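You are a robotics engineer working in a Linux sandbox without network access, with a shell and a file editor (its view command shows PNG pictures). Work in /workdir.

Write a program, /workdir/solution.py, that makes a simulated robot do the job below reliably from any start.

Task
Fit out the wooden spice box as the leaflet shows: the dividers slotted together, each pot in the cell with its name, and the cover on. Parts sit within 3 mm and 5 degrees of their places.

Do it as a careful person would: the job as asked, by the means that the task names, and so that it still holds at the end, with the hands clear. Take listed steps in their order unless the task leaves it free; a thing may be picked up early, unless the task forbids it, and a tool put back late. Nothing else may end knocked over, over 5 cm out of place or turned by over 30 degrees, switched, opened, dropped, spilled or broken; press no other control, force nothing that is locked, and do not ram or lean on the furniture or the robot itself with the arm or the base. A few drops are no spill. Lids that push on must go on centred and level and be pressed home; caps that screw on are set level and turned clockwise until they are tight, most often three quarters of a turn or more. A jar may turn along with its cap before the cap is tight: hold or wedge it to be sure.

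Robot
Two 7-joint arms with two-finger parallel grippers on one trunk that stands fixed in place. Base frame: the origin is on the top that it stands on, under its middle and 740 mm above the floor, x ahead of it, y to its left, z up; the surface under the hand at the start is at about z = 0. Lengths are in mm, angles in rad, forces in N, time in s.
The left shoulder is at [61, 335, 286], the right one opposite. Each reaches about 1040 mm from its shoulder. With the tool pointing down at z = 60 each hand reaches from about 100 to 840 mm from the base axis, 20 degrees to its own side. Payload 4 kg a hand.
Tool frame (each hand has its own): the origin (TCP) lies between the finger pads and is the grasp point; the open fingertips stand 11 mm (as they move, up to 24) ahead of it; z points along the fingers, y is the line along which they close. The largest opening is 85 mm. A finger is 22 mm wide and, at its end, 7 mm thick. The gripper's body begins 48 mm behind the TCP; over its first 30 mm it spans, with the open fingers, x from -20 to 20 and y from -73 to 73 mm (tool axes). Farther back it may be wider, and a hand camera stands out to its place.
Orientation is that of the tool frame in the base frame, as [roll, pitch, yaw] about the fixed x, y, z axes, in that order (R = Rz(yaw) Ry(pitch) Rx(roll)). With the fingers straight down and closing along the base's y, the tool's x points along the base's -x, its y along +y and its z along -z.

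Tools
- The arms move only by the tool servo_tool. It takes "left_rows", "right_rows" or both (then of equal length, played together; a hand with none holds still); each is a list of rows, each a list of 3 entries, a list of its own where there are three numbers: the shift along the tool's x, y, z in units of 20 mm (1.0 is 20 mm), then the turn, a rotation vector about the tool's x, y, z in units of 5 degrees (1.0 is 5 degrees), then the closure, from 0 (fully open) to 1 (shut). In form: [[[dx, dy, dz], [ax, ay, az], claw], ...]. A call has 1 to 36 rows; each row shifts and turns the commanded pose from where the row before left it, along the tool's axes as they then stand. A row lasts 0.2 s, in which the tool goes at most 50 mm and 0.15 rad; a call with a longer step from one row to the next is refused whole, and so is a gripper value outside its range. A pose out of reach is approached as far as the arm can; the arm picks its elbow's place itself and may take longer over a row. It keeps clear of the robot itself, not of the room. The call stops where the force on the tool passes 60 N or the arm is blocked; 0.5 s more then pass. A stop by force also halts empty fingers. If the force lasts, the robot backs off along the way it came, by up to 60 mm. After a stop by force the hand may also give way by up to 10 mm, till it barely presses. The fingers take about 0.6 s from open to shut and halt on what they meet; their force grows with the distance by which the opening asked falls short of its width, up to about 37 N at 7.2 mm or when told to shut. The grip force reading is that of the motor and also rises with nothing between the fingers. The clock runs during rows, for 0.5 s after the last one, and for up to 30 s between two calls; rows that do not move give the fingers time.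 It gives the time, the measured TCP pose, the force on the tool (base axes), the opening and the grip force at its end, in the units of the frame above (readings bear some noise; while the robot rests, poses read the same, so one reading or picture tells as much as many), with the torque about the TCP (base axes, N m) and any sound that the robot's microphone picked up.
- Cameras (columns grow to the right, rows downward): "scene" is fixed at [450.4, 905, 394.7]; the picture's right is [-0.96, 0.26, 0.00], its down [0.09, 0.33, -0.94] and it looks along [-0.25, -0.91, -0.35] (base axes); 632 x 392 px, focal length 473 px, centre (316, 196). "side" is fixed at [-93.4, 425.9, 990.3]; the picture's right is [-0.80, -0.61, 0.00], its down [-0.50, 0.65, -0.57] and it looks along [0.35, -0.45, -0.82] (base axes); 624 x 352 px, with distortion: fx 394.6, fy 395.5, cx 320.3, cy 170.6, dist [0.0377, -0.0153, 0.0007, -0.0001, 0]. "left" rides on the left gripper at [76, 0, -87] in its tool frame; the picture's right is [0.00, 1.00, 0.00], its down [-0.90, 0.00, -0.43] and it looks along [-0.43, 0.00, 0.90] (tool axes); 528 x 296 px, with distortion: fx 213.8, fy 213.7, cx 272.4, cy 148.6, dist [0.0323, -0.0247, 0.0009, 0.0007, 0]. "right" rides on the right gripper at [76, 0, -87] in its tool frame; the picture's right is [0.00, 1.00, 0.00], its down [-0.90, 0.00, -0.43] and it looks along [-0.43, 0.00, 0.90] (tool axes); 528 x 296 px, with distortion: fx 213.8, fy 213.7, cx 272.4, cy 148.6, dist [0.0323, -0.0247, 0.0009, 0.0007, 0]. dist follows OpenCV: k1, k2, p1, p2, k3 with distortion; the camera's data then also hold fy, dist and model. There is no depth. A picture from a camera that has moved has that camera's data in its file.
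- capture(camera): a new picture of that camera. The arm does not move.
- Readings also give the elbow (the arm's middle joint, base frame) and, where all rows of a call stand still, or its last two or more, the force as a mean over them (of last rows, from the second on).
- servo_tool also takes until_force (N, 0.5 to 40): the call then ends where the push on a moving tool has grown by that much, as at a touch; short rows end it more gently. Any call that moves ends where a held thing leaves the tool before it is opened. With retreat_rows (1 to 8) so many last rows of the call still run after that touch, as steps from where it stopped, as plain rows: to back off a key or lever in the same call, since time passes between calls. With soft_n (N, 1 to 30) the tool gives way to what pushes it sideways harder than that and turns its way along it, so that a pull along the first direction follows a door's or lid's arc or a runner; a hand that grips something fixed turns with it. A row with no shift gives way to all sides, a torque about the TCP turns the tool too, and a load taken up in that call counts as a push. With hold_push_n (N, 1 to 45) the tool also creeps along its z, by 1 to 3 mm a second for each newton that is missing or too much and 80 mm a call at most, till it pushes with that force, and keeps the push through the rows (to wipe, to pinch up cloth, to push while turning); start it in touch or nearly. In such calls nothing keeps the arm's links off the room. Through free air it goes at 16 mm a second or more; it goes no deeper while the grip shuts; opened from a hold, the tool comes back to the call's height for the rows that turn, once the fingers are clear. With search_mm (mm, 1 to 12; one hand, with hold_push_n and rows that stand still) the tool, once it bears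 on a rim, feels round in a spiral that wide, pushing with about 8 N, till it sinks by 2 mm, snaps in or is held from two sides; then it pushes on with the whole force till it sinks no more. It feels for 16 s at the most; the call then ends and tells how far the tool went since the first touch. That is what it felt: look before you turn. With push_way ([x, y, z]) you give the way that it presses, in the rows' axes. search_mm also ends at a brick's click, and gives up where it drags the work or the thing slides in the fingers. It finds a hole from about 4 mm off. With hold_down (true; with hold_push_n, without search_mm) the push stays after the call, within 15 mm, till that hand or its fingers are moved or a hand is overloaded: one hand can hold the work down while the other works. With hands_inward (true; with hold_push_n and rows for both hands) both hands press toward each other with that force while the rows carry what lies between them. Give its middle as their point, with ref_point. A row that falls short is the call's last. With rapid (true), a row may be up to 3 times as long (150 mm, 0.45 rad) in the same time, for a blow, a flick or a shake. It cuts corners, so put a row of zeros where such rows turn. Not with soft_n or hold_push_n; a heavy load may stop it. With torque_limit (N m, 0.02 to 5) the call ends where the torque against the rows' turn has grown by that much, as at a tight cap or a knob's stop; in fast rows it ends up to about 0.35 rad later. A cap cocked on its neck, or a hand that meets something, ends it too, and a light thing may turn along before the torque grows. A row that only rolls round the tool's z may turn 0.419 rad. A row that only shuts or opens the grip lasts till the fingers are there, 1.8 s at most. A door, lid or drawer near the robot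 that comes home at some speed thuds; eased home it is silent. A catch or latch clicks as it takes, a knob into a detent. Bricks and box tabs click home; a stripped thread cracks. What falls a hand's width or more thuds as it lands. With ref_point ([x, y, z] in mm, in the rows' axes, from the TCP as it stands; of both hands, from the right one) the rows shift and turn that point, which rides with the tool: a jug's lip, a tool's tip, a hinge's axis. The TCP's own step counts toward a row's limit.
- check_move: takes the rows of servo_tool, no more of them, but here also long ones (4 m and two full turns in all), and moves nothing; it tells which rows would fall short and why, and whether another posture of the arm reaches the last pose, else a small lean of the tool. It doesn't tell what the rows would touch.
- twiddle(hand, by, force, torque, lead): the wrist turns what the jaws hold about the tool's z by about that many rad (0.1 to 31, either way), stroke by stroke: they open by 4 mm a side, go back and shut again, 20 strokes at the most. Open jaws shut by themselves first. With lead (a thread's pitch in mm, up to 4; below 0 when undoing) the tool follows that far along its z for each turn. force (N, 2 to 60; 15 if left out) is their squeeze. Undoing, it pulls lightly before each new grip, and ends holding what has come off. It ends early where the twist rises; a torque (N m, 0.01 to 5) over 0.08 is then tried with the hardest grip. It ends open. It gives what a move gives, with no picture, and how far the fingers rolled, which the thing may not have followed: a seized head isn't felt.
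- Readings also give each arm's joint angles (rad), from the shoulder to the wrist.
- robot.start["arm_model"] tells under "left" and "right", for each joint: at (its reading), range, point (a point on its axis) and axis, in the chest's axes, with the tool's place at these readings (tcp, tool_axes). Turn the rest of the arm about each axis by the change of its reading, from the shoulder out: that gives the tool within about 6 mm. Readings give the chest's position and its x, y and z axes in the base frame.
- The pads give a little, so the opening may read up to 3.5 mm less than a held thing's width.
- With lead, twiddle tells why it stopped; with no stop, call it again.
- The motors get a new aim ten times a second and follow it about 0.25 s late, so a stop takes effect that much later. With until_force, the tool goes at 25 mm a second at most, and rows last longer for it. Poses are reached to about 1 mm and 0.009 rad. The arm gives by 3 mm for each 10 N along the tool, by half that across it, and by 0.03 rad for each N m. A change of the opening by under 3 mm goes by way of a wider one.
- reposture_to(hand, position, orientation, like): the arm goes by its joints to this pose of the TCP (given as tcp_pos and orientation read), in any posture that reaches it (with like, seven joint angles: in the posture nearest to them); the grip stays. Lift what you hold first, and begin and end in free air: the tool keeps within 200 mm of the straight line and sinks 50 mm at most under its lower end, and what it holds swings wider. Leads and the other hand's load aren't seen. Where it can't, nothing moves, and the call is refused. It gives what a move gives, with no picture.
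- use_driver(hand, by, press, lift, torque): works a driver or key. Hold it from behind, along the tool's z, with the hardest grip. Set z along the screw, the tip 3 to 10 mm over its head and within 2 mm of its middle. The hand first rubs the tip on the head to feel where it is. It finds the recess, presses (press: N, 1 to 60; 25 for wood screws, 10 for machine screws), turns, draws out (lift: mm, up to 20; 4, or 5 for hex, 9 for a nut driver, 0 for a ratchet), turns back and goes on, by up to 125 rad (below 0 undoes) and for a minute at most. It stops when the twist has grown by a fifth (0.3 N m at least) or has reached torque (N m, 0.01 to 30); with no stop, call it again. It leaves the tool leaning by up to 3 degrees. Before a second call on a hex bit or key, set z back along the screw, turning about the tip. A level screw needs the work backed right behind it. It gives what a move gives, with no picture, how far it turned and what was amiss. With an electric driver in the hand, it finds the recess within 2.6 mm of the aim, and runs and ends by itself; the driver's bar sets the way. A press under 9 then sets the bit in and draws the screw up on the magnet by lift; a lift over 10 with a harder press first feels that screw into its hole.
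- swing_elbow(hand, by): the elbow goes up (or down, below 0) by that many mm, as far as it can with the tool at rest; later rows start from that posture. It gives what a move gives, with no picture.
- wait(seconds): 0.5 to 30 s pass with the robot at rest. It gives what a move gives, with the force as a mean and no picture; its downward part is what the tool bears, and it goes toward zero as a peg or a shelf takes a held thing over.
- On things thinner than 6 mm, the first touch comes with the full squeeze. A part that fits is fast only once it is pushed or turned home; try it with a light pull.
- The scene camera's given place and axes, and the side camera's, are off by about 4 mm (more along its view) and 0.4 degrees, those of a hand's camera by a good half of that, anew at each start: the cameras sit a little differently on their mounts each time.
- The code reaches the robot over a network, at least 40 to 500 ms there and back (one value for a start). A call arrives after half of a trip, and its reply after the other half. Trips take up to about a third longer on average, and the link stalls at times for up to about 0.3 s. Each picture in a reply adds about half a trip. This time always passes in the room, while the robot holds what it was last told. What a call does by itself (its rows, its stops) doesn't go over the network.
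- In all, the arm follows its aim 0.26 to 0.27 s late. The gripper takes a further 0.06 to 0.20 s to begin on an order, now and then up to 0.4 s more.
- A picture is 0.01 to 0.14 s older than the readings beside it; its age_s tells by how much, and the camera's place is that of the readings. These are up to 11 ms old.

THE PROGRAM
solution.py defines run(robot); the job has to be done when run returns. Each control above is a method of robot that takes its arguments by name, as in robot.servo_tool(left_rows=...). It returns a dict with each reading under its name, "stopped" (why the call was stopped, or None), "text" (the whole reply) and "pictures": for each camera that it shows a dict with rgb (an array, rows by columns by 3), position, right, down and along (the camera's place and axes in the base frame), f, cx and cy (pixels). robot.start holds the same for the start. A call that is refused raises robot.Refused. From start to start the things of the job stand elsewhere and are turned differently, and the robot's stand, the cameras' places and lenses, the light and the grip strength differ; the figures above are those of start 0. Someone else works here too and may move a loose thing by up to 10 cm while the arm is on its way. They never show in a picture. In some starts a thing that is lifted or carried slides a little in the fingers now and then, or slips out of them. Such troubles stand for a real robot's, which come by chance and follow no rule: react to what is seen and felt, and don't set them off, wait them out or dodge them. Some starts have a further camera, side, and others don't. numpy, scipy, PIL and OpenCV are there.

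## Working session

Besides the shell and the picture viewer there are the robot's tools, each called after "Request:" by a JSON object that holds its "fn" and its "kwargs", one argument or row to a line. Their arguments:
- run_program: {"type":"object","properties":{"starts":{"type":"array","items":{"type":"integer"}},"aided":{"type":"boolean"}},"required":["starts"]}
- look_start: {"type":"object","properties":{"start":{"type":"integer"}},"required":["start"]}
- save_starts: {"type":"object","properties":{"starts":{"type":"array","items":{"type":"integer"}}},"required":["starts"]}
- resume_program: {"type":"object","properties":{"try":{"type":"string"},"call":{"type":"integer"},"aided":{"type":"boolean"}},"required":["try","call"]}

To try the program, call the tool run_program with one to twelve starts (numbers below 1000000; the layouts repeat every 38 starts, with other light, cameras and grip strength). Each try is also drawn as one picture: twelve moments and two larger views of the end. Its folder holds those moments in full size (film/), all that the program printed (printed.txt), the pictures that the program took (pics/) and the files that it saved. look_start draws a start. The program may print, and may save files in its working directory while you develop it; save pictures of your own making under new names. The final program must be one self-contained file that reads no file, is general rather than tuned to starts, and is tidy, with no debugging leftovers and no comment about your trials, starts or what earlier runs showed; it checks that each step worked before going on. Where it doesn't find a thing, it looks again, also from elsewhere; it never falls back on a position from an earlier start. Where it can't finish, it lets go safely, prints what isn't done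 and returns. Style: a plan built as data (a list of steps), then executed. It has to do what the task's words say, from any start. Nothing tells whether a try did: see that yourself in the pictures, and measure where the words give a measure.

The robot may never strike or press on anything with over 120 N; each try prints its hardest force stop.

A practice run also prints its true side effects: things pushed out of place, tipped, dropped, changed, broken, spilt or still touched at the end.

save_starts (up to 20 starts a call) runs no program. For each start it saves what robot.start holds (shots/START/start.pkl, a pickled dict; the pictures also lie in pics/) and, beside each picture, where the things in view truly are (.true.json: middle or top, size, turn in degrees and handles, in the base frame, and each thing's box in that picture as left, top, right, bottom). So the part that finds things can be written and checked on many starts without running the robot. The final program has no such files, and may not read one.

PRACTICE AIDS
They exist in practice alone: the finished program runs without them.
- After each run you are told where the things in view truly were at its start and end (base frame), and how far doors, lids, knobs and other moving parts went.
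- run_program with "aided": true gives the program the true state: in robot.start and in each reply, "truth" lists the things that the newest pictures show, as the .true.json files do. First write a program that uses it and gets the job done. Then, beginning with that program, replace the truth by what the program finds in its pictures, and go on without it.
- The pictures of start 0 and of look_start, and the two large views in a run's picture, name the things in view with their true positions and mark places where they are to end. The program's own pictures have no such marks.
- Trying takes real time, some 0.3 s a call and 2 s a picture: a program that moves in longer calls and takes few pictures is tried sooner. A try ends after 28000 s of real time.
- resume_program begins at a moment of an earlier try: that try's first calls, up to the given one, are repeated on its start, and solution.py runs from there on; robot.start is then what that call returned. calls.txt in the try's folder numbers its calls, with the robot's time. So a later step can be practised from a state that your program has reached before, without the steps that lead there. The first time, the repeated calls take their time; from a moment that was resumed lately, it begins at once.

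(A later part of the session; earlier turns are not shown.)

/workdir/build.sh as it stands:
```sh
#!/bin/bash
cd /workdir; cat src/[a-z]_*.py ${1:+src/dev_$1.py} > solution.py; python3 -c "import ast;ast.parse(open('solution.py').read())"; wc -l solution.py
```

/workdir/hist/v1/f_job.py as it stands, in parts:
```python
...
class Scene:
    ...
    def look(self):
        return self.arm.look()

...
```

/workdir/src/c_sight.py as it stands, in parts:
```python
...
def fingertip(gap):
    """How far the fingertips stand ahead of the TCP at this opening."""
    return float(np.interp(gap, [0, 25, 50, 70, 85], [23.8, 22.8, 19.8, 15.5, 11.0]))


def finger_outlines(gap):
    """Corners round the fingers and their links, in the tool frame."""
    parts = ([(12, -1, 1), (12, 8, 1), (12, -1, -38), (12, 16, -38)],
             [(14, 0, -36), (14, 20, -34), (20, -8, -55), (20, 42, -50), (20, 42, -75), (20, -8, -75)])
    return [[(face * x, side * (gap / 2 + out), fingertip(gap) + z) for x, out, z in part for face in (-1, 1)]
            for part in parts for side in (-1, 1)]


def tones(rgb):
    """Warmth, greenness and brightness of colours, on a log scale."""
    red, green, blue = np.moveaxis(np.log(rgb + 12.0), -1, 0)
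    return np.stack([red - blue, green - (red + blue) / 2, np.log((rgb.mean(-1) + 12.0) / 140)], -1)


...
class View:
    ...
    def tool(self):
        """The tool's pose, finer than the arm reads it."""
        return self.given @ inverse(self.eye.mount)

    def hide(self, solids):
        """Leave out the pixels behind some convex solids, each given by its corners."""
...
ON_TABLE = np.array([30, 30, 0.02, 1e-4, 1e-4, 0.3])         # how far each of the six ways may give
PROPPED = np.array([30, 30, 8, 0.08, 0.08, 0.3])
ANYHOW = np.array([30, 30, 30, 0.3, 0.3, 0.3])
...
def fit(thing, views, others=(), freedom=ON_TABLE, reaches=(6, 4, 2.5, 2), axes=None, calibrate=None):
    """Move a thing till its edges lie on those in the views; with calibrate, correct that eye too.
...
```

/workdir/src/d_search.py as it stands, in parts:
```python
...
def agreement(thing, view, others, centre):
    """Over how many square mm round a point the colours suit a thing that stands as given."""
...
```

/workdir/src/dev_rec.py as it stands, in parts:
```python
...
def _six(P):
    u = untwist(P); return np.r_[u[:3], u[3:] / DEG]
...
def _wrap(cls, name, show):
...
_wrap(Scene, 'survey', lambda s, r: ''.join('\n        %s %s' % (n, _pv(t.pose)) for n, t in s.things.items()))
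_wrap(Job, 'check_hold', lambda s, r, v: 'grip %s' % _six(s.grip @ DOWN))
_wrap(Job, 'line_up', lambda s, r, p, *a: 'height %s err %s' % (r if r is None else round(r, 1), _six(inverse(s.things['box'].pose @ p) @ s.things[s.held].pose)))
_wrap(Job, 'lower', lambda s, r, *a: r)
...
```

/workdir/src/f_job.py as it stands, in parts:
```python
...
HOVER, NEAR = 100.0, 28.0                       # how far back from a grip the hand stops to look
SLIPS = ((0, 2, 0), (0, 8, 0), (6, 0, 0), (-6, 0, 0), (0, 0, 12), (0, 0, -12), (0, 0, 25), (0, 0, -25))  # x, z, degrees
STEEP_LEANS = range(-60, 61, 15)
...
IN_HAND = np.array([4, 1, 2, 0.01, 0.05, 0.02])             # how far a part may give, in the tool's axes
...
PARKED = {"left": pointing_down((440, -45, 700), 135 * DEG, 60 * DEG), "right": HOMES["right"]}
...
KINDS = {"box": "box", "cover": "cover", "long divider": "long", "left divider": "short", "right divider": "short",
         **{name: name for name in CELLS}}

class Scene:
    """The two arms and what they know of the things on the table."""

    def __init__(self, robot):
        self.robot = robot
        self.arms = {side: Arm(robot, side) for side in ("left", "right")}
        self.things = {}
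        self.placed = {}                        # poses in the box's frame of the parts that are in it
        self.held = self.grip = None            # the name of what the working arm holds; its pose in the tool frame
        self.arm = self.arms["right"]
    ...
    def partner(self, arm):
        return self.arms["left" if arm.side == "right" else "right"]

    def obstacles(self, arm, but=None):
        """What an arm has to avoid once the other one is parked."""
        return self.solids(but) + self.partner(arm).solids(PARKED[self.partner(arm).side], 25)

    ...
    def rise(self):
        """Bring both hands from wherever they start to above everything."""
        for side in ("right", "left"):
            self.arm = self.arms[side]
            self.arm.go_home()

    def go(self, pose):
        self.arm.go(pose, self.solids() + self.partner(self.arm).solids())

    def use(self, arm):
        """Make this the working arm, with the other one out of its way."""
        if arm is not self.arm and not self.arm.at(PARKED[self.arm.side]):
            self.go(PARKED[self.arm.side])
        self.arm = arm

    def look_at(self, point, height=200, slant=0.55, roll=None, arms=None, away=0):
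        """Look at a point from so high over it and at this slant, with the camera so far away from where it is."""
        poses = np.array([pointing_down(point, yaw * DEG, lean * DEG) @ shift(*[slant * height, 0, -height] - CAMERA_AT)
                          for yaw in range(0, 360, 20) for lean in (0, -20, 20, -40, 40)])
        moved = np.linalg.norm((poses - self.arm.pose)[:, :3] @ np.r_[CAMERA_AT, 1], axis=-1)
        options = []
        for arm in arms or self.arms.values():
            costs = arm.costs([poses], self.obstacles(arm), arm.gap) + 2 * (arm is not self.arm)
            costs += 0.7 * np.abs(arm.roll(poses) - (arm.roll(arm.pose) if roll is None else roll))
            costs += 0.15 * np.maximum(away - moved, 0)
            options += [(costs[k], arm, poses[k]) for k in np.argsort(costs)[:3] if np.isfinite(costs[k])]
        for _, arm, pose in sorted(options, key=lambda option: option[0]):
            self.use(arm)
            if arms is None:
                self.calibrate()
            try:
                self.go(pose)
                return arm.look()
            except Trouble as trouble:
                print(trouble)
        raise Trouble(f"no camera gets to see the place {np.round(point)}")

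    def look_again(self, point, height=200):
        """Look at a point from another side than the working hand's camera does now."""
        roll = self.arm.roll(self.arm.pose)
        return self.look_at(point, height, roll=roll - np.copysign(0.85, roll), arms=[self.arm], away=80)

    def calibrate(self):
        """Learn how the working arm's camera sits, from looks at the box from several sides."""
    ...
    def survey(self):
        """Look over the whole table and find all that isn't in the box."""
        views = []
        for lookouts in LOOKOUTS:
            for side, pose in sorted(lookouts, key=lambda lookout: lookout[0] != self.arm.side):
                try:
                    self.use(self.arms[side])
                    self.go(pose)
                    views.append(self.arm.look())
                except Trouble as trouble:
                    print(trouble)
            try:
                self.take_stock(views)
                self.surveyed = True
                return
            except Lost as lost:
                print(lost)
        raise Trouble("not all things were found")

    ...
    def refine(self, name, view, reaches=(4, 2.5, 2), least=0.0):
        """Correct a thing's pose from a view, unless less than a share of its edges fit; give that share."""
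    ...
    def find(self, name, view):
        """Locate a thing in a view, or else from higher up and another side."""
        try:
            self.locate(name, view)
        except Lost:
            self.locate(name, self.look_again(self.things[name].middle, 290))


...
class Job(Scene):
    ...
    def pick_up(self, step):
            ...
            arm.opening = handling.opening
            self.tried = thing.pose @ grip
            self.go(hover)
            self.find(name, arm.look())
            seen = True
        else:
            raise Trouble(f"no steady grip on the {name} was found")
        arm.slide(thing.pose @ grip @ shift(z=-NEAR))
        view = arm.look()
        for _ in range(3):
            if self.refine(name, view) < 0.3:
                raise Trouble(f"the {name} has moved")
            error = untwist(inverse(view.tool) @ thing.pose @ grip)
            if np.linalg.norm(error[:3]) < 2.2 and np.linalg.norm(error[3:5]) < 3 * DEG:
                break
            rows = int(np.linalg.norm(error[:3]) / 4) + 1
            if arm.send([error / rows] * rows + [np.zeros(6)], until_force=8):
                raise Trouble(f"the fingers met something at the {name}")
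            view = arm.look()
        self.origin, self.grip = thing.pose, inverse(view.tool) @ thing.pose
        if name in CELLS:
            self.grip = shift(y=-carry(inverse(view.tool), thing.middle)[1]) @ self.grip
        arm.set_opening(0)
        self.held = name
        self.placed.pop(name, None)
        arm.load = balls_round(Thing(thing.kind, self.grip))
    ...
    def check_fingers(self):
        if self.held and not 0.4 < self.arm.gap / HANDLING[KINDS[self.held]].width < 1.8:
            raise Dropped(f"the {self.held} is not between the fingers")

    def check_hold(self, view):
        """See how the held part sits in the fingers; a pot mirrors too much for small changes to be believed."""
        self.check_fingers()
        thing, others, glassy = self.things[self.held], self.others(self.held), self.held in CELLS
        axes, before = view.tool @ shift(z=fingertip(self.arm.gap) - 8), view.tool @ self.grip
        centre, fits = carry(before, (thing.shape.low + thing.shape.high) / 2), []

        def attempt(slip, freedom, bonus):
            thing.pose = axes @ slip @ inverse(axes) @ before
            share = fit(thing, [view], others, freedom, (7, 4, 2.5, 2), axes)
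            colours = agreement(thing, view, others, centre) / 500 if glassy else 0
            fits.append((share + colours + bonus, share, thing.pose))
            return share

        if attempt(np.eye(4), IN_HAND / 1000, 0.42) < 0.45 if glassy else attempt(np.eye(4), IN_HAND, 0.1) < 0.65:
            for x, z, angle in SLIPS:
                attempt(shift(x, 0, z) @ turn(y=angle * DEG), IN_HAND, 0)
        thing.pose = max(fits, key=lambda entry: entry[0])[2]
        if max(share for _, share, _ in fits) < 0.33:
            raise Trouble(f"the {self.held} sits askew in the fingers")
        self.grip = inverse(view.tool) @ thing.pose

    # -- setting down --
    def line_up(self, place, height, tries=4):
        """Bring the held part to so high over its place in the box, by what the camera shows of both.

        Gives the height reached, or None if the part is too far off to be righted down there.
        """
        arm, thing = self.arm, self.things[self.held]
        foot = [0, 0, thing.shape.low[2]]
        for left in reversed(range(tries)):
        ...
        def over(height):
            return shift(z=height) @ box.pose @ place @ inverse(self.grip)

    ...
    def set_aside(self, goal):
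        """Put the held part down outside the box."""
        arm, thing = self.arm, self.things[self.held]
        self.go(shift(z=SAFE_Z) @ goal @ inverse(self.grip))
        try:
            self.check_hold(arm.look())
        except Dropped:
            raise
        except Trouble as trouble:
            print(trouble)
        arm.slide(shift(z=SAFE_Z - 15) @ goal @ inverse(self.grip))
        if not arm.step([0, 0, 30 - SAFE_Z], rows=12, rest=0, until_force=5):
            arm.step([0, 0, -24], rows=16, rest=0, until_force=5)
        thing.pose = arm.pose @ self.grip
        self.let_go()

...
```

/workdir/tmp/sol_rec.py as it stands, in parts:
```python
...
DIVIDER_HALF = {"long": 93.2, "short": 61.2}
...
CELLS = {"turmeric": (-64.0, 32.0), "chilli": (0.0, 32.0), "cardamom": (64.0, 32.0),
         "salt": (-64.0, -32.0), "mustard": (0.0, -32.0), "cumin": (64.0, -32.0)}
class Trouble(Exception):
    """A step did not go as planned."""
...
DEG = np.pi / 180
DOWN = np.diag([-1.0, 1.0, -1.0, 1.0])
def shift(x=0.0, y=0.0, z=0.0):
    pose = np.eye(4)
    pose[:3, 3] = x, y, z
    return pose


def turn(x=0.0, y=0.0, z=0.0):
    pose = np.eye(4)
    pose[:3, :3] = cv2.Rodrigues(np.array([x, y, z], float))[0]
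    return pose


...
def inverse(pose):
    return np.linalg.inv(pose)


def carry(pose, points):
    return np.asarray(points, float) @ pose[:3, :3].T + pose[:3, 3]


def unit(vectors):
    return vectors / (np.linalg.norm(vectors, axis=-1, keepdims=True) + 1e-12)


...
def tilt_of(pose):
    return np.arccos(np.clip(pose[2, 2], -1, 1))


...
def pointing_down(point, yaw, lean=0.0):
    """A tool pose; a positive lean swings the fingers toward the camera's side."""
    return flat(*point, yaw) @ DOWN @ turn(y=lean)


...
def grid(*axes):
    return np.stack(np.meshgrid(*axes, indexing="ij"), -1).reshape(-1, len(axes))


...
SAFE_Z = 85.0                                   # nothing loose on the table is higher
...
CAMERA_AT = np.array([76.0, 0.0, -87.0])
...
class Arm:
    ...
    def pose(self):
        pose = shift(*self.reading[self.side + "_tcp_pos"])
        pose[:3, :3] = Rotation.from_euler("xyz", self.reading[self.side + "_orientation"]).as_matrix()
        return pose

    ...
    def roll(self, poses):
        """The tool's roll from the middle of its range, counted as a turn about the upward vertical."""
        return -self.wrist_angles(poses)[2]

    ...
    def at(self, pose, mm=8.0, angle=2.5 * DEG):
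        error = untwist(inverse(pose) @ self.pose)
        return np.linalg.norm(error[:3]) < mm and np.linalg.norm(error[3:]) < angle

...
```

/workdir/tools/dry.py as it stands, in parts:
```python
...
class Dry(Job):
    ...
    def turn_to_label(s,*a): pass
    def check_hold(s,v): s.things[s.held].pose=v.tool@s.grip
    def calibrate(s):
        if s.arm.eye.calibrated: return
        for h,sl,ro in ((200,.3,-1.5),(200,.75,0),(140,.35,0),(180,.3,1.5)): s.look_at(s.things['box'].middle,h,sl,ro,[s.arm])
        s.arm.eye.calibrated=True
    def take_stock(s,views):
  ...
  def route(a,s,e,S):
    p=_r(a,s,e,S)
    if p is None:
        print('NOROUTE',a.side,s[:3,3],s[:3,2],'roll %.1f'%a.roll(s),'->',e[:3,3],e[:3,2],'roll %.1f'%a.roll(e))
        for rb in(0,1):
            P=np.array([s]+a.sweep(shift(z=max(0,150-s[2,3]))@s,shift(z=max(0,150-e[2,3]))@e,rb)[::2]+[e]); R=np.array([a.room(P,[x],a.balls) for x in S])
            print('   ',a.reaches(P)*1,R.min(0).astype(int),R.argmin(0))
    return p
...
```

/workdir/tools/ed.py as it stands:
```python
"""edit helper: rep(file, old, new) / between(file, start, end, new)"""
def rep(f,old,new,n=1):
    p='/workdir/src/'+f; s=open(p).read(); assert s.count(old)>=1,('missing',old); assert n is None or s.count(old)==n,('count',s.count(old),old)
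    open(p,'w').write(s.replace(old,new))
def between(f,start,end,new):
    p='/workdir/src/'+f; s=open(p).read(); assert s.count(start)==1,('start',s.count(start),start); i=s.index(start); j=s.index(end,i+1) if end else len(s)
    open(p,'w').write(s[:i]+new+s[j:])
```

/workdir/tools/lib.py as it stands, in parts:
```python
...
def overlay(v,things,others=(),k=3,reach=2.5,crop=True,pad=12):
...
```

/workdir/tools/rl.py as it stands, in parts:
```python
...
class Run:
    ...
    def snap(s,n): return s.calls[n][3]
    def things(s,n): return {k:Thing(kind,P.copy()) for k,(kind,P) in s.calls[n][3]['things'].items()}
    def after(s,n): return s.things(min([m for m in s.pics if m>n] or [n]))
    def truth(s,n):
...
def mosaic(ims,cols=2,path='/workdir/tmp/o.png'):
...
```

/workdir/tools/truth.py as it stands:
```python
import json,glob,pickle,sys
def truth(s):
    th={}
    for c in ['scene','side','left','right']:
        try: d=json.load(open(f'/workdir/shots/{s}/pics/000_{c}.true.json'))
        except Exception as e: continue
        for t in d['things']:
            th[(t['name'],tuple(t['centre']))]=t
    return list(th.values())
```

```bash
cd /workdir; cp -r src hist/v4; cd tools; python3 - <<'E'
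from ed import *
f='f_job.py'
between(f,'    def go(self, pose):','    def look_again(','''    def travel(self, arm, pose):
        held = [self.things[self.held].distance] if self.held and arm is not self.arm else []
        arm.go(pose, self.solids() + self.partner(arm).solids() + held)

    def park(self, arm):
        if not arm.at(PARKED[arm.side]):
            self.travel(arm, PARKED[arm.side])

    def go(self, pose):
        """Move the working arm, with the other one out of its way."""
        self.park(self.partner(self.arm))
        self.travel(self.arm, pose)

    def look_at(self, point, height=200, slant=0.55, roll=None, arms=None, away=0):
        """Look at a point from so high over it and at this slant, with the camera so far away from where it is."""
        poses = viewpoints(point, (0, -20, 20, -40, 40), [(slant * height, 0, -height)])
        moved = np.linalg.norm((poses - self.arm.pose)[:, :3] @ np.r_[CAMERA_AT, 1], axis=-1)
        options = []
        for arm in arms or self.arms.values():
            costs = arm.costs([poses], self.obstacles(arm), arm.gap) + 2 * (arm is not self.arm)
            costs += 0.7 * np.abs(arm.roll(poses) - (arm.roll(arm.pose) if roll is None else roll))
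            costs += 0.15 * np.maximum(away - moved, 0)
            options += [(costs[k], arm, poses[k]) for k in np.argsort(costs)[:3] if np.isfinite(costs[k])]
        for _, self.arm, pose in sorted(options, key=lambda option: option[0]):
            if arms is None:
                self.calibrate()
            try:
                self.go(pose)
                return self.arm.look()
            except Trouble as trouble:
                print(trouble)
        raise Trouble(f"no camera gets to see the place {np.round(point)}")

    def post_watcher(self):
        """Bring the other hand to where its camera sees the held divider's side."""
        watcher, thing = self.partner(self.arm), self.things[self.held]
        point = thing.middle * [1, 1, 0] + [0, 0, 60]
        offsets = grid([0.4], [-0.6, 0, 0.6], [-1])
        poses = viewpoints(point, range(-45, 76, 15), np.vstack([far * unit(offsets) for far in (220, 280, 360)]))
        sights = poses[:, :3] @ np.r_[CAMERA_AT, 1] - point
        solids = self.solids() + self.arm.solids(margin=15) + self.arm.solids(shift(z=-70) @ self.arm.pose, 15)
        costs = watcher.costs([poses], solids, watcher.gap) + 0.04 * np.linalg.norm(sights, axis=-1)
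        costs += 40 * np.maximum(0.62 - np.abs(unit(sights) @ thing.pose[:3, 1]), 0)
        costs += 40 * np.maximum(np.abs(unit(sights)[:, 2] - 0.6) - 0.15, 0)
        for k in np.argsort(costs)[:min(np.isfinite(costs).sum(), 6)]:
            try:
                return self.travel(watcher, poses[k])
            except Trouble as trouble:
                print(trouble)
        raise Trouble(f"the {watcher.side} camera doesn't get to see the {self.held}")

    def side_view(self):
        """The other hand's view of the held divider, made to agree with the box where that is in it."""
        watcher = self.partner(self.arm)
        if watcher.at(PARKED[watcher.side]):
            self.post_watcher()
        view, eye = watcher.look(), copy.copy(watcher.eye)
        view.hide([carry(self.arm.pose, corners) for corners in finger_outlines(self.arm.gap) + HAND_OUTLINES])
        view.eye = eye
        if fit(copy.copy(self.things["box"]), [view], self.others("box"), FIXED, (7, 4, 2.5, 2), calibrate=eye) < 0.4:
            view.eye = watcher.eye
        return view

''')
rep(f,'''class Scene:
''','''def viewpoints(point, leans, offsets):
    """Tool poses, turned every way and at these leans, with the camera at these offsets from a point."""
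    return np.array([pointing_down(point, yaw * DEG, lean * DEG) @ shift(*offset - CAMERA_AT)
                     for yaw in range(0, 360, 20) for lean in leans for offset in np.array(offsets)])


class Scene:
''')
rep(f,'''                    self.use(self.arms[side])
''','''                    self.arm = self.arms[side]
''')
rep(f,'''            self.use(arm)
            self.calibrate()
''','''            self.arm = arm
            self.calibrate()
''')
rep(f,'''        try:
            self.go(PARKED[self.arm.side])
''','''        try:
            self.go(PARKED[self.arm.side])
''')
between(f,'    def check_hold(self, view):','    # -- setting down --','''    def glance(self):
        """A look by the working hand, with the held part noted where it should be."""
        self.check_fingers()
        view = self.arm.look()
        self.things[self.held].pose = view.tool @ self.grip
        return view

    def check_hold(self, view):
        """See how the held part sits in the fingers.

        Its own hand sees a divider edge-on, and a pot mirrors too much for small changes to be believed.
        """
        thing, others, glassy = self.things[self.held], self.others(self.held), self.held in CELLS
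        views = [view, self.side_view()] if thing.kind in DIVIDER_HALF else [view]
        axes, before = view.tool @ shift(z=fingertip(self.arm.gap) - 8), thing.pose
        centre, fits = thing.middle, []

        def attempt(slip, freedom, bonus):
            thing.pose = axes @ slip @ inverse(axes) @ before
            share = fit(thing, views, others, freedom, (7, 4, 2.5, 2), axes)
            colours = agreement(thing, view, others, centre) / 500 if glassy else 0
            fits.append((share + colours + bonus, share, thing.pose))
            return share

        freedom, bonus, enough = (FIXED, 0.42, 0.45) if glassy else (IN_HAND, 0.03, 0.75)
        if attempt(np.eye(4), freedom, bonus) < enough:
            for x, z, angle in SLIPS:
                attempt(shift(x, 0, z) @ turn(y=angle * DEG), IN_HAND, 0)
        thing.pose = max(fits, key=lambda entry: entry[0])[2]
        if max(share for _, share, _ in fits) < 0.33:
            raise Trouble(f"the {self.held} sits askew in the fingers")
        self.grip = inverse(view.tool) @ thing.pose

''')
rep(f,'''            view = arm.look()
            self.check_hold(view)
            if self.refine("box", view, least=0.6) < 0.25:
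                return None
''','''            view = self.glance()
            if self.refine("box", view, least=0.6) < 0.25:
                return None
            self.check_hold(view)
''')
rep(f,'''        for _ in range(3):
            self.tried = over(0)
            self.go(over(SAFE_Z + 15 - foot))
            view = arm.look()
            self.check_hold(view)
            self.find("box", view)
            if arm.at(over(SAFE_Z + 15 - foot), 20, 20 * DEG):
                break
''','''        for _ in range(4):
            self.tried = over(0)
            self.go(over(SAFE_Z + 15 - foot))
            view = self.glance()
            self.find("box", view)
            if arm.at(over(SAFE_Z + 15 - foot), 20, 6 * DEG):
                self.check_hold(view)
            if arm.at(over(SAFE_Z + 15 - foot), 20, 6 * DEG):
                break
''')
rep(f,'self.check_hold(arm.look())','self.check_hold(self.glance())')
rep(f,'''SLIPS = ((0, 2, 0), (0, 8, 0), (6, 0, 0), (-6, 0, 0), (0, 0, 12), (0, 0, -12), (0, 0, 25), (0, 0, -25))  # x, z, degrees''',
'''SLIPS = [(0, 2, 0), (0, 8, 0), (6, 0, 0), (-6, 0, 0),       # along the tool's x and z, and degrees about its y
         *[(0, 3, way * angle) for angle in (10, 20, 32, 45) for way in (1, -1)]]''')
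rep('c_sight.py','''def tones(rgb):''','''HAND_OUTLINES = [grid(x, y, z) for x, y, z in (([-25, 25], [-45, 45], [-48, -90]), ([-50, 50], [-50, 50], [-85, -300]),
                                               ([40, 110], [-25, 25], [-75, -130]))]


def tones(rgb):''')
rep('c_sight.py','''PROPPED =''','''FIXED = np.array([4, 4, 4, 0.02, 0.02, 0.02]) / 1000
PROPPED =''')
s=open('dry.py').read()
s=s.replace("    def check_hold(s,v): s.things[s.held].pose=v.tool@s.grip\n","""    def check_hold(s,v):
        w=s.partner(s.arm); t=s.things[s.held]
        if t.kind in DIVIDER_HALF and w.at(PARKED[w.side]):
            s.post_watcher(); d=carry(w.pose,CAMERA_AT)-t.middle*[1,1,0]-[0,0,60]; s.log[-1]+='(%d,%.2f,%.2f)'%(np.linalg.norm(d),abs(unit(d)@t.pose[:3,1]),unit(d)[2])
""")
open('dry.py','w').write(s)
E
grep -n "self.use" ../src/f_job.py; python3 -W ignore dry.py 0 4 13 19 3
```

```text
the right arm has no clear way
the right arm has no clear way
the right arm has no clear way
right divider: no camera gets to see the place [324. -91.  20.]
0 OK long:l(279,0.80,0.54) left:l(279,0.75,0.62) righ:l(279,0.75,0.62) righ:r(279,0.67,0.70) turm:r chil:r card:r salt:r must:l/9 cumi:l cove:l | 453s 184 calls 77 pics cpu 34
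4 OK long:r(279,0.77,0.54) left:r(279,0.76,0.54) righ:r(279,0.84,0.54) turm:r/19 chil:r* chil:r/30* chil:r card:r* card:r/30* card:r salt:r/30 must:r cumi:r cove:r | 501s 204 calls 84 pics cpu 34
13 OK long:r/29(279,0.68,0.70) left:r/30(279,0.71,0.70) righ:l/9(279,0.64,0.70) turm:l chil:r card:r/10 salt:r/15* salt:r/45* salt:r must:r cumi:r/30 cove:r | 483s 189 calls 80 pics cpu 16
19 OK long:l(279,0.84,0.54) left:l/10(279,0.70,0.70) righ:l(279,0.69,0.54) turm:r/7 chil:l card:l/20 salt:r must:r cumi:l/30 cove:l | 431s 168 calls 72 pics cpu 6
3 OK long:r/10(279,0.82,0.54) left:r/10(279,0.82,0.54) righ:l(279,0.69,0.70) turm:r chil:l/10 card:l/10 salt:r/9 must:r cumi:r cove:r | 420s 168 calls 72 pics cpu 12
```

```bash
cd /workdir/tools; WHY=1 python3 -W ignore dry.py 0 2>&1 | head -12
```

```text
NOROUTE right [ 350. -524.  430.] [ 0.  0. -1.] roll -1.0 -> [283.91 -56.8  195.8 ] [ 0.47 -0.17 -0.87] roll 1.0
    [1 1 1 1 1 1 1 1 1 1 1 1 1 1 1] [159 159 199 195 144 101  63 -10 -64 -82 -71 -57  -9  25  25] [ 6  6  6 21 21 21 21 21 21 21 20 20 20 21 21]
    [1 1 1 1 1 1 1 1 1 1 1 1 1 1 1] [159 159 217 154  86  35  13 -46 -75 -74 -56 -55 -25  25  25] [ 6  6 21 21 21 21 21 21 21 21 20 21 21 21 21]
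NOROUTE right [ 352.51 -526.64  433.28] [ 0.  0. -1.] roll -1.0 -> [283.91 -56.8  195.8 ] [ 0.47 -0.17 -0.87] roll 1.0
    [1 1 1 1 1 1 1 1 1 1 1 1 1 1 1] [156 156 197 198 146 102  65  -8 -63 -83 -70 -57  -9  25  25] [ 6  6  6 21 21 21 21 21 21 21 20 20 20 21 21]
    [1 1 1 1 1 1 1 1 1 1 1 1 1 1 1] [156 156 220 156  87  35  13 -46 -77 -75 -57 -55 -25  25  25] [ 6  6 21 21 21 21 21 21 21 21 20 21 21 21 21]
NOROUTE right [ 317.79 -539.87  430.22] [ 0.  0. -1.] roll -0.9 -> [283.91 -56.8  195.8 ] [ 0.47 -0.17 -0.87] roll 1.0
    [1 1 1 1 1 1 1 1 1 1 1 1 1 1 1] [143 143 185 210 159 116  71   0 -53 -72 -64 -51  -7  25  25] [ 6  6  6 21 21 21 21 21 21 21 20 20 21 21 21]
    [1 1 1 1 1 1 1 1 1 1 1 1 1 1 1] [143 143 203 173 107  58  30 -30 -63 -74 -52 -58 -28  25  25] [ 6  6  6 21 21 21 21 21 21 21 20 21 21 21 21]
NOROUTE right [ 328.7  -539.83  473.32] [ 0.  0. -1.] roll -0.9 -> [283.91 -56.8  195.8 ] [ 0.47 -0.17 -0.87] roll 1.0
    [1 1 1 1 1 1 1 1 1 1 1 1 1 1 1] [143 143 185 212 159 114  79   5 -55 -75 -60 -54  -9  25  25] [ 6  6  6 21 21 21 21 21 21 21 20 20 20 21 21]
    [1 1 1 1 1 1 1 1 1 1 1 1 1 1 1] [143 143 205 173 104  53  28 -25 -68 -76 -48 -57 -27  25  25] [ 6  6  6 21 21 21 21 21 21 21 20 21 21 21 21]
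```

```bash
cd /workdir/tools; python3 - <<'E'
from ed import *
f='f_job.py'
rep(f,'''        for k in np.argsort(costs)[:min(np.isfinite(costs).sum(), 6)]:
            try:
                return self.travel(watcher, poses[k])
            except Trouble as trouble:
                print(trouble)
''','''        for k in np.argsort(costs)[:min(np.isfinite(costs).sum(), 150)]:
            if watcher.route(watcher.pose, poses[k], solids) is not None:
                return self.travel(watcher, poses[k])
''')
E
cat > dryv.sh <<'E'
cd /workdir/tools; export OMP_NUM_THREADS=1; o=${1:-0}; (python3 -W ignore dry.py $(seq $o 2 $((o+37))) > ../tmp/d0.txt 2>&1 & python3 -W ignore dry.py $(seq $((o+1)) 2 $((o+37))) > ../tmp/d1.txt 2>&1; wait)
cat ../tmp/d0.txt ../tmp/d1.txt | grep -v '^[0-9]* OK' | sort | uniq -c | cut -c1-200; echo OK: $(cat ../tmp/d?.txt | grep -c '^[0-9]* OK')
E
bash dryv.sh; cat ../tmp/d?.txt | grep -oE '\([0-9]+,[0-9.]+,[0-9.]+\)' | tr -d '()' | python3 -c "
import sys,numpy as np
a=np.array([l.split(',') for l in sys.stdin],float); print(len(a)); print(np.percentile(a,[0,5,25,50,75,95,100],axis=0))"; grep -ho 'cpu [0-9]*' ../tmp/d?.txt | sort -k2 -n | tail -3
```

```text
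OK: 38
114
[[279.     0.62   0.54]
 [279.     0.65   0.54]
 [279.     0.71   0.54]
 [279.     0.8    0.54]
 [279.     0.82   0.54]
 [359.     0.84   0.7 ]
 [359.     0.84   0.7 ]]
cpu 22
cpu 24
cpu 29
```

```bash
cd /workdir; python3 - <<'E'
import sys; sys.path.insert(0,'tools')
from ed import *
rep('dev_rec.py',"""_wrap(Job, 'check_hold', lambda s, r, v: 'grip %s' % _six(s.grip @ DOWN))""","""_wrap(Job, 'check_hold', lambda s, r, v: 'grip %s' % _six(s.grip @ DOWN))
_wrap(Scene, 'side_view', lambda s, r: 'own' if r.eye is s.partner(s.arm).eye else _six(r.eye.correction))""")
E
./build.sh rec
```

```text
1849 solution.py
```

Request:
{"fn": "run_program", "kwargs": {
  "starts": [13,19],
  "aided": true
}}

```text
start 13: the program ran to its end; ended at 898 s after 423 calls; force stops 0; side effects: none; picture: runs/018_start13/film.png
truly, at the start (base frame, mm): wooden spice box middle [185.0, -80.0, 19.0], turned -90.0 degrees; long divider middle [271.0, 395.0, 25.0], turned -89.0 degrees; short divider middle [223.0, 394.0, 25.0], turned -89.0 degrees; short divider middle [319.0, 396.0, 25.0], turned -89.0 degrees; turmeric pot middle [208.0, -241.0, 36.0], turned -126.0 degrees; chilli pot middle [404.0, -313.0, 24.0], turned 0.0 degrees; cardamom pot middle [340.0, -141.0, 24.0], turned -43.0 degrees; salt pot middle [196.0, -526.0, 25.0], turned 1.0 degrees; mustard pot middle [378.0, -437.0, 24.0], turned 46.0 degrees; cumin pot middle [120.0, -419.0, 24.0], turned 96.0 degrees; glazed cover middle [100.0, 153.0, 36.0], turned -173.0 degrees; spice box leaflet middle [492.0, -25.0, 133.0], turned -88.0 degrees; jar board middle [265.0, -350.0, 6.0], turned -90.0 degrees
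truly, at the end (base frame, mm): wooden spice box middle [185.0, -80.0, 19.0], turned -90.0 degrees; long divider middle [185.0, -80.0, 21.0], turned 90.0 degrees; short divider middle [186.0, -112.0, 21.0], turned 180.0 degrees; short divider middle [186.0, -48.0, 21.0], turned -180.0 degrees; turmeric pot middle [217.0, -16.0, 32.0], turned -90.0 degrees; chilli pot middle [218.0, -80.0, 32.0], turned -90.0 degrees; cardamom pot middle [216.0, -145.0, 32.0], turned -90.0 degrees; salt pot middle [153.0, -15.0, 32.0], turned -90.0 degrees; mustard pot middle [153.0, -80.0, 32.0], turned -90.0 degrees; cumin pot middle [152.0, -144.0, 32.0], turned -90.0 degrees; glazed cover middle [184.0, -80.0, 61.0], turned -90.0 degrees
The long divider is in its place.
The left divider is in its place.
The right divider is in its place.
The turmeric is in its place.
The chilli is in its place.
The cardamom is in its place.
The salt is in its place.
The mustard is in its place.
The cumin is in its place.
The cover is in its place.
clock 898 calls 423 cpu 168

start 19: the program ran to its end; ended at 837 s after 315 calls; force stops 0; side effects: none; picture: runs/018_start19/film.png
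truly, at the start (base frame, mm): wooden spice box middle [185.0, 20.0, 19.0], turned -90.0 degrees; long divider middle [273.0, 488.0, 25.0], turned -93.0 degrees; short divider middle [225.0, 491.0, 25.0], turned -93.0 degrees; short divider middle [320.0, 485.0, 25.0], turned -93.0 degrees; turmeric pot middle [269.0, -404.0, 28.0], turned -5.0 degrees; chilli pot middle [250.0, -298.0, 36.0], turned 1.0 degrees; cardamom pot middle [189.0, -420.0, 24.0], turned -105.0 degrees; salt pot middle [331.0, -56.0, 24.0], turned 0.0 degrees; mustard pot middle [223.0, -134.0, 36.0], turned -98.0 degrees; cumin pot middle [112.0, -235.0, 24.0], turned -132.0 degrees; glazed cover middle [411.0, 446.0, 36.0], turned -94.0 degrees; spice box leaflet middle [487.0, 59.0, 133.0], turned -89.0 degrees; jar board middle [265.0, -250.0, 6.0], turned -90.0 degrees; divider board middle [266.0, 368.0, 11.0], turned -93.0 degrees
truly, at the end (base frame, mm): wooden spice box middle [185.0, 20.0, 19.0], turned -90.0 degrees; long divider middle [185.0, 20.0, 21.0], turned 90.0 degrees; short divider middle [185.0, 52.0, 21.0], turned -180.0 degrees; short divider middle [298.0, 367.0, 14.0], turned -114.0 degrees; turmeric pot middle [269.0, -404.0, 28.0], turned -5.0 degrees; chilli pot middle [250.0, -298.0, 36.0], turned 1.0 degrees; cardamom pot middle [189.0, -420.0, 24.0], turned -105.0 degrees; salt pot middle [331.0, -56.0, 24.0], turned 0.0 degrees; mustard pot middle [223.0, -134.0, 36.0], turned -98.0 degrees; cumin pot middle [112.0, -235.0, 24.0], turned -132.0 degrees; glazed cover middle [414.0, 445.0, 36.0], turned -94.0 degrees
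The long divider is in its place.
The left divider is in its place.
right divider: the left arm was stopped: stopped in row 11 (left hand): the held thing left the tool; the commanded pose is now the measured one
the right divider is not between the fingers
right divider: the right divider is not where it was
right divider: the right divider is not between the fingers
the right divider is not between the fingers
right divider: the right divider is not between the fingers
the right divider is not between the fingers
right divider: the right divider is not between the fingers
the right divider is not between the fingers
right divider: the right divider is not where it was
right divider: the right divider is not where it was
right divider: the right divider is not between the fingers
the right divider is not between the fingers
Not done: right divider, turmeric, chilli, cardamom, salt, mustard, cumin, cover
clock 837 calls 315 cpu 146
```

```bash
cd /workdir/tools; python3 - <<'E'
from rl import *
for name in ('018_start13','018_start19'):
    r=Run(name)
    for n in r.pics:
        sn=r.snap(n)
        if not sn['held'] or 'divider' not in sn['held'] or 'side_view' not in sn['who']: continue
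        P=r.after(n)[sn['held']].pose; nx=[m for m in r.pics if m>n][0]; own=[m for m in r.pics if m<n][-1]; g=r.snap(nx)['grip']; v=r.view(own); P=v.tool@g
        kind=KINDS[sn['held']]; mid=carry(P,[0,0,-12.8])
        T=[t for t in r.truth(n) if t['name']==kind+' divider']; t=min(T,key=lambda t:np.linalg.norm(np.array(t['centre'])-mid))
        print(name,n,sn['held'][:5],'est-true',(mid-t['centre']).round(1),'tilt %.1f'%np.degrees(tilt_of(P)),t.get('tilt'),'in hand',carry(g,[0,0,-12.8]).round(1))
r=Run('018_start13'); ims=[]
for n in [n for n in r.pics if 'side_view' in r.snap(n)['who']][1::3][:4]:
    v=r.view(n); h=r.snap(n)['held']; nx=[m for m in r.pics if m>n][0]; own=[m for m in r.pics if m<n][-1]; th=r.things(n); th[h].pose=r.view(own).tool@r.snap(nx)['grip']
    v.hide([carry(r.view(own).tool, c) for c in finger_outlines(4)+HAND_OUTLINES]); im=overlay(v,[th[h]],[t for k,t in th.items() if k!=h],k=3,pad=30); ims.append(im)
mosaic(ims,2)
E
grep -c "lower False" ../runs/018_start1[39]/trace.txt; grep -B3 -A3 "held thi" ../runs/018_start19/trace.txt | sed -E 's/ J \[[^]]*\]//; s/  +/ /g' | cut -c1-150 | head -9
```

```text
018_start13 66 long  est-true [-0.8  1.1  0.6] tilt 0.2 0 in hand [-13.2  -0.7  32.9]
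018_start13 70 long  est-true [-0.4  2.   0.5] tilt 0.5 0 in hand [-13.1  -0.7  32.7]
018_start13 73 long  est-true [-0.1  1.8  0.5] tilt 0.3 1 in hand [-13.   -0.5  32.6]
018_start13 76 long  est-true [-0.2  0.9  0.6] tilt 0.2 0 in hand [-13.   -0.5  32.7]
018_start13 79 long  est-true [-0.2  1.9  0.4] tilt 0.1 0 in hand [-12.9  -0.5  32.5]
018_start13 104 left  est-true [ 0.  -0.3  0.6] tilt 0.1 0 in hand [-16.8   0.   23.8]
018_start13 108 left  est-true [-0.2  1.   0.7] tilt 0.4 0 in hand [-17.1  -0.2  24. ]
018_start13 111 left  est-true [-0.2  0.4  0.5] tilt 0.1 0 in hand [-17.2  -0.3  24.4]
018_start13 114 left  est-true [-0.3  1.3  0.5] tilt 0.2 0 in hand [-17.2  -0.4  24.2]
018_start13 117 left  est-true [-0.8  0.3  0.4] tilt 0.2 0 in hand [-17.2  -0.4  24.3]
018_start13 145 right est-true [0.1 0.6 0.4] tilt 0.3 0 in hand [-13.9  -0.5  32.5]
018_start13 149 right est-true [-0.6  0.6  0.1] tilt 0.1 0 in hand [-13.9  -0.4  32.9]
018_start13 152 right est-true [-1.6  1.2 -0.3] tilt 0.7 0 in hand [-14.4  -0.7  33.8]
018_start13 155 right est-true [-1.   0.8 -0.7] tilt 0.2 0 in hand [-14.3  -0.7  33.9]
018_start13 158 right est-true [-1.1  1.1 -0.7] tilt 0.2 0 in hand [-14.2  -0.7  33.7]
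018_start19 61 long  est-true [-0.5  1.2  0.3] tilt 0.3 0 in hand [-18.6  -0.2  20.1]
018_start19 65 long  est-true [-0.4  0.6 -0.3] tilt 0.3 0 in hand [-18.8  -0.2  20.1]
018_start19 90 left  est-true [-0.4  1.5  0.1] tilt 0.4 0 in hand [-15.8  -0.7  25.4]
018_start19 94 left  est-true [-0.2  0.8 -0.3] tilt 0.2 0 in hand [-15.9  -0.7  25.5]
../runs/018_start13/trace.txt:0
../runs/018_start19/trace.txt:0
 refine right divider 1.00 [320.1 485.9 37.6 86.5 0. ] (0.0s)
#113 296s put>pick_up>set_opening l[1] [320.6 503. 44.8] F [ 1.6 -0.5 1.3] gap 3.9 
#114 298s put>pick_up>step l[5] [320. 503. 75.] F [-0.3 0.8 0.3] gap 3.9 
#115 301s go>travel>go l[18] [257.9 238.1 124.7] F [-0.1 -0.9 -0.2] gap 0.0 STOP stopped in row 11 (left hand): the held thing left the tool; the comm
#116 302s carry_out>recover>step l[1] [258.4 239.3 124.7] F [ 0.4 -0.6 0. ] gap 0.0 
#117 305s carry_out>recover>step l[7] [258.4 239.3 124.7] F [ 0.2 -0.2 -0.3] gap 0.0 
 plan right divider left tool [321.2 503.8 45.2] lean 0 (0.1s)
```

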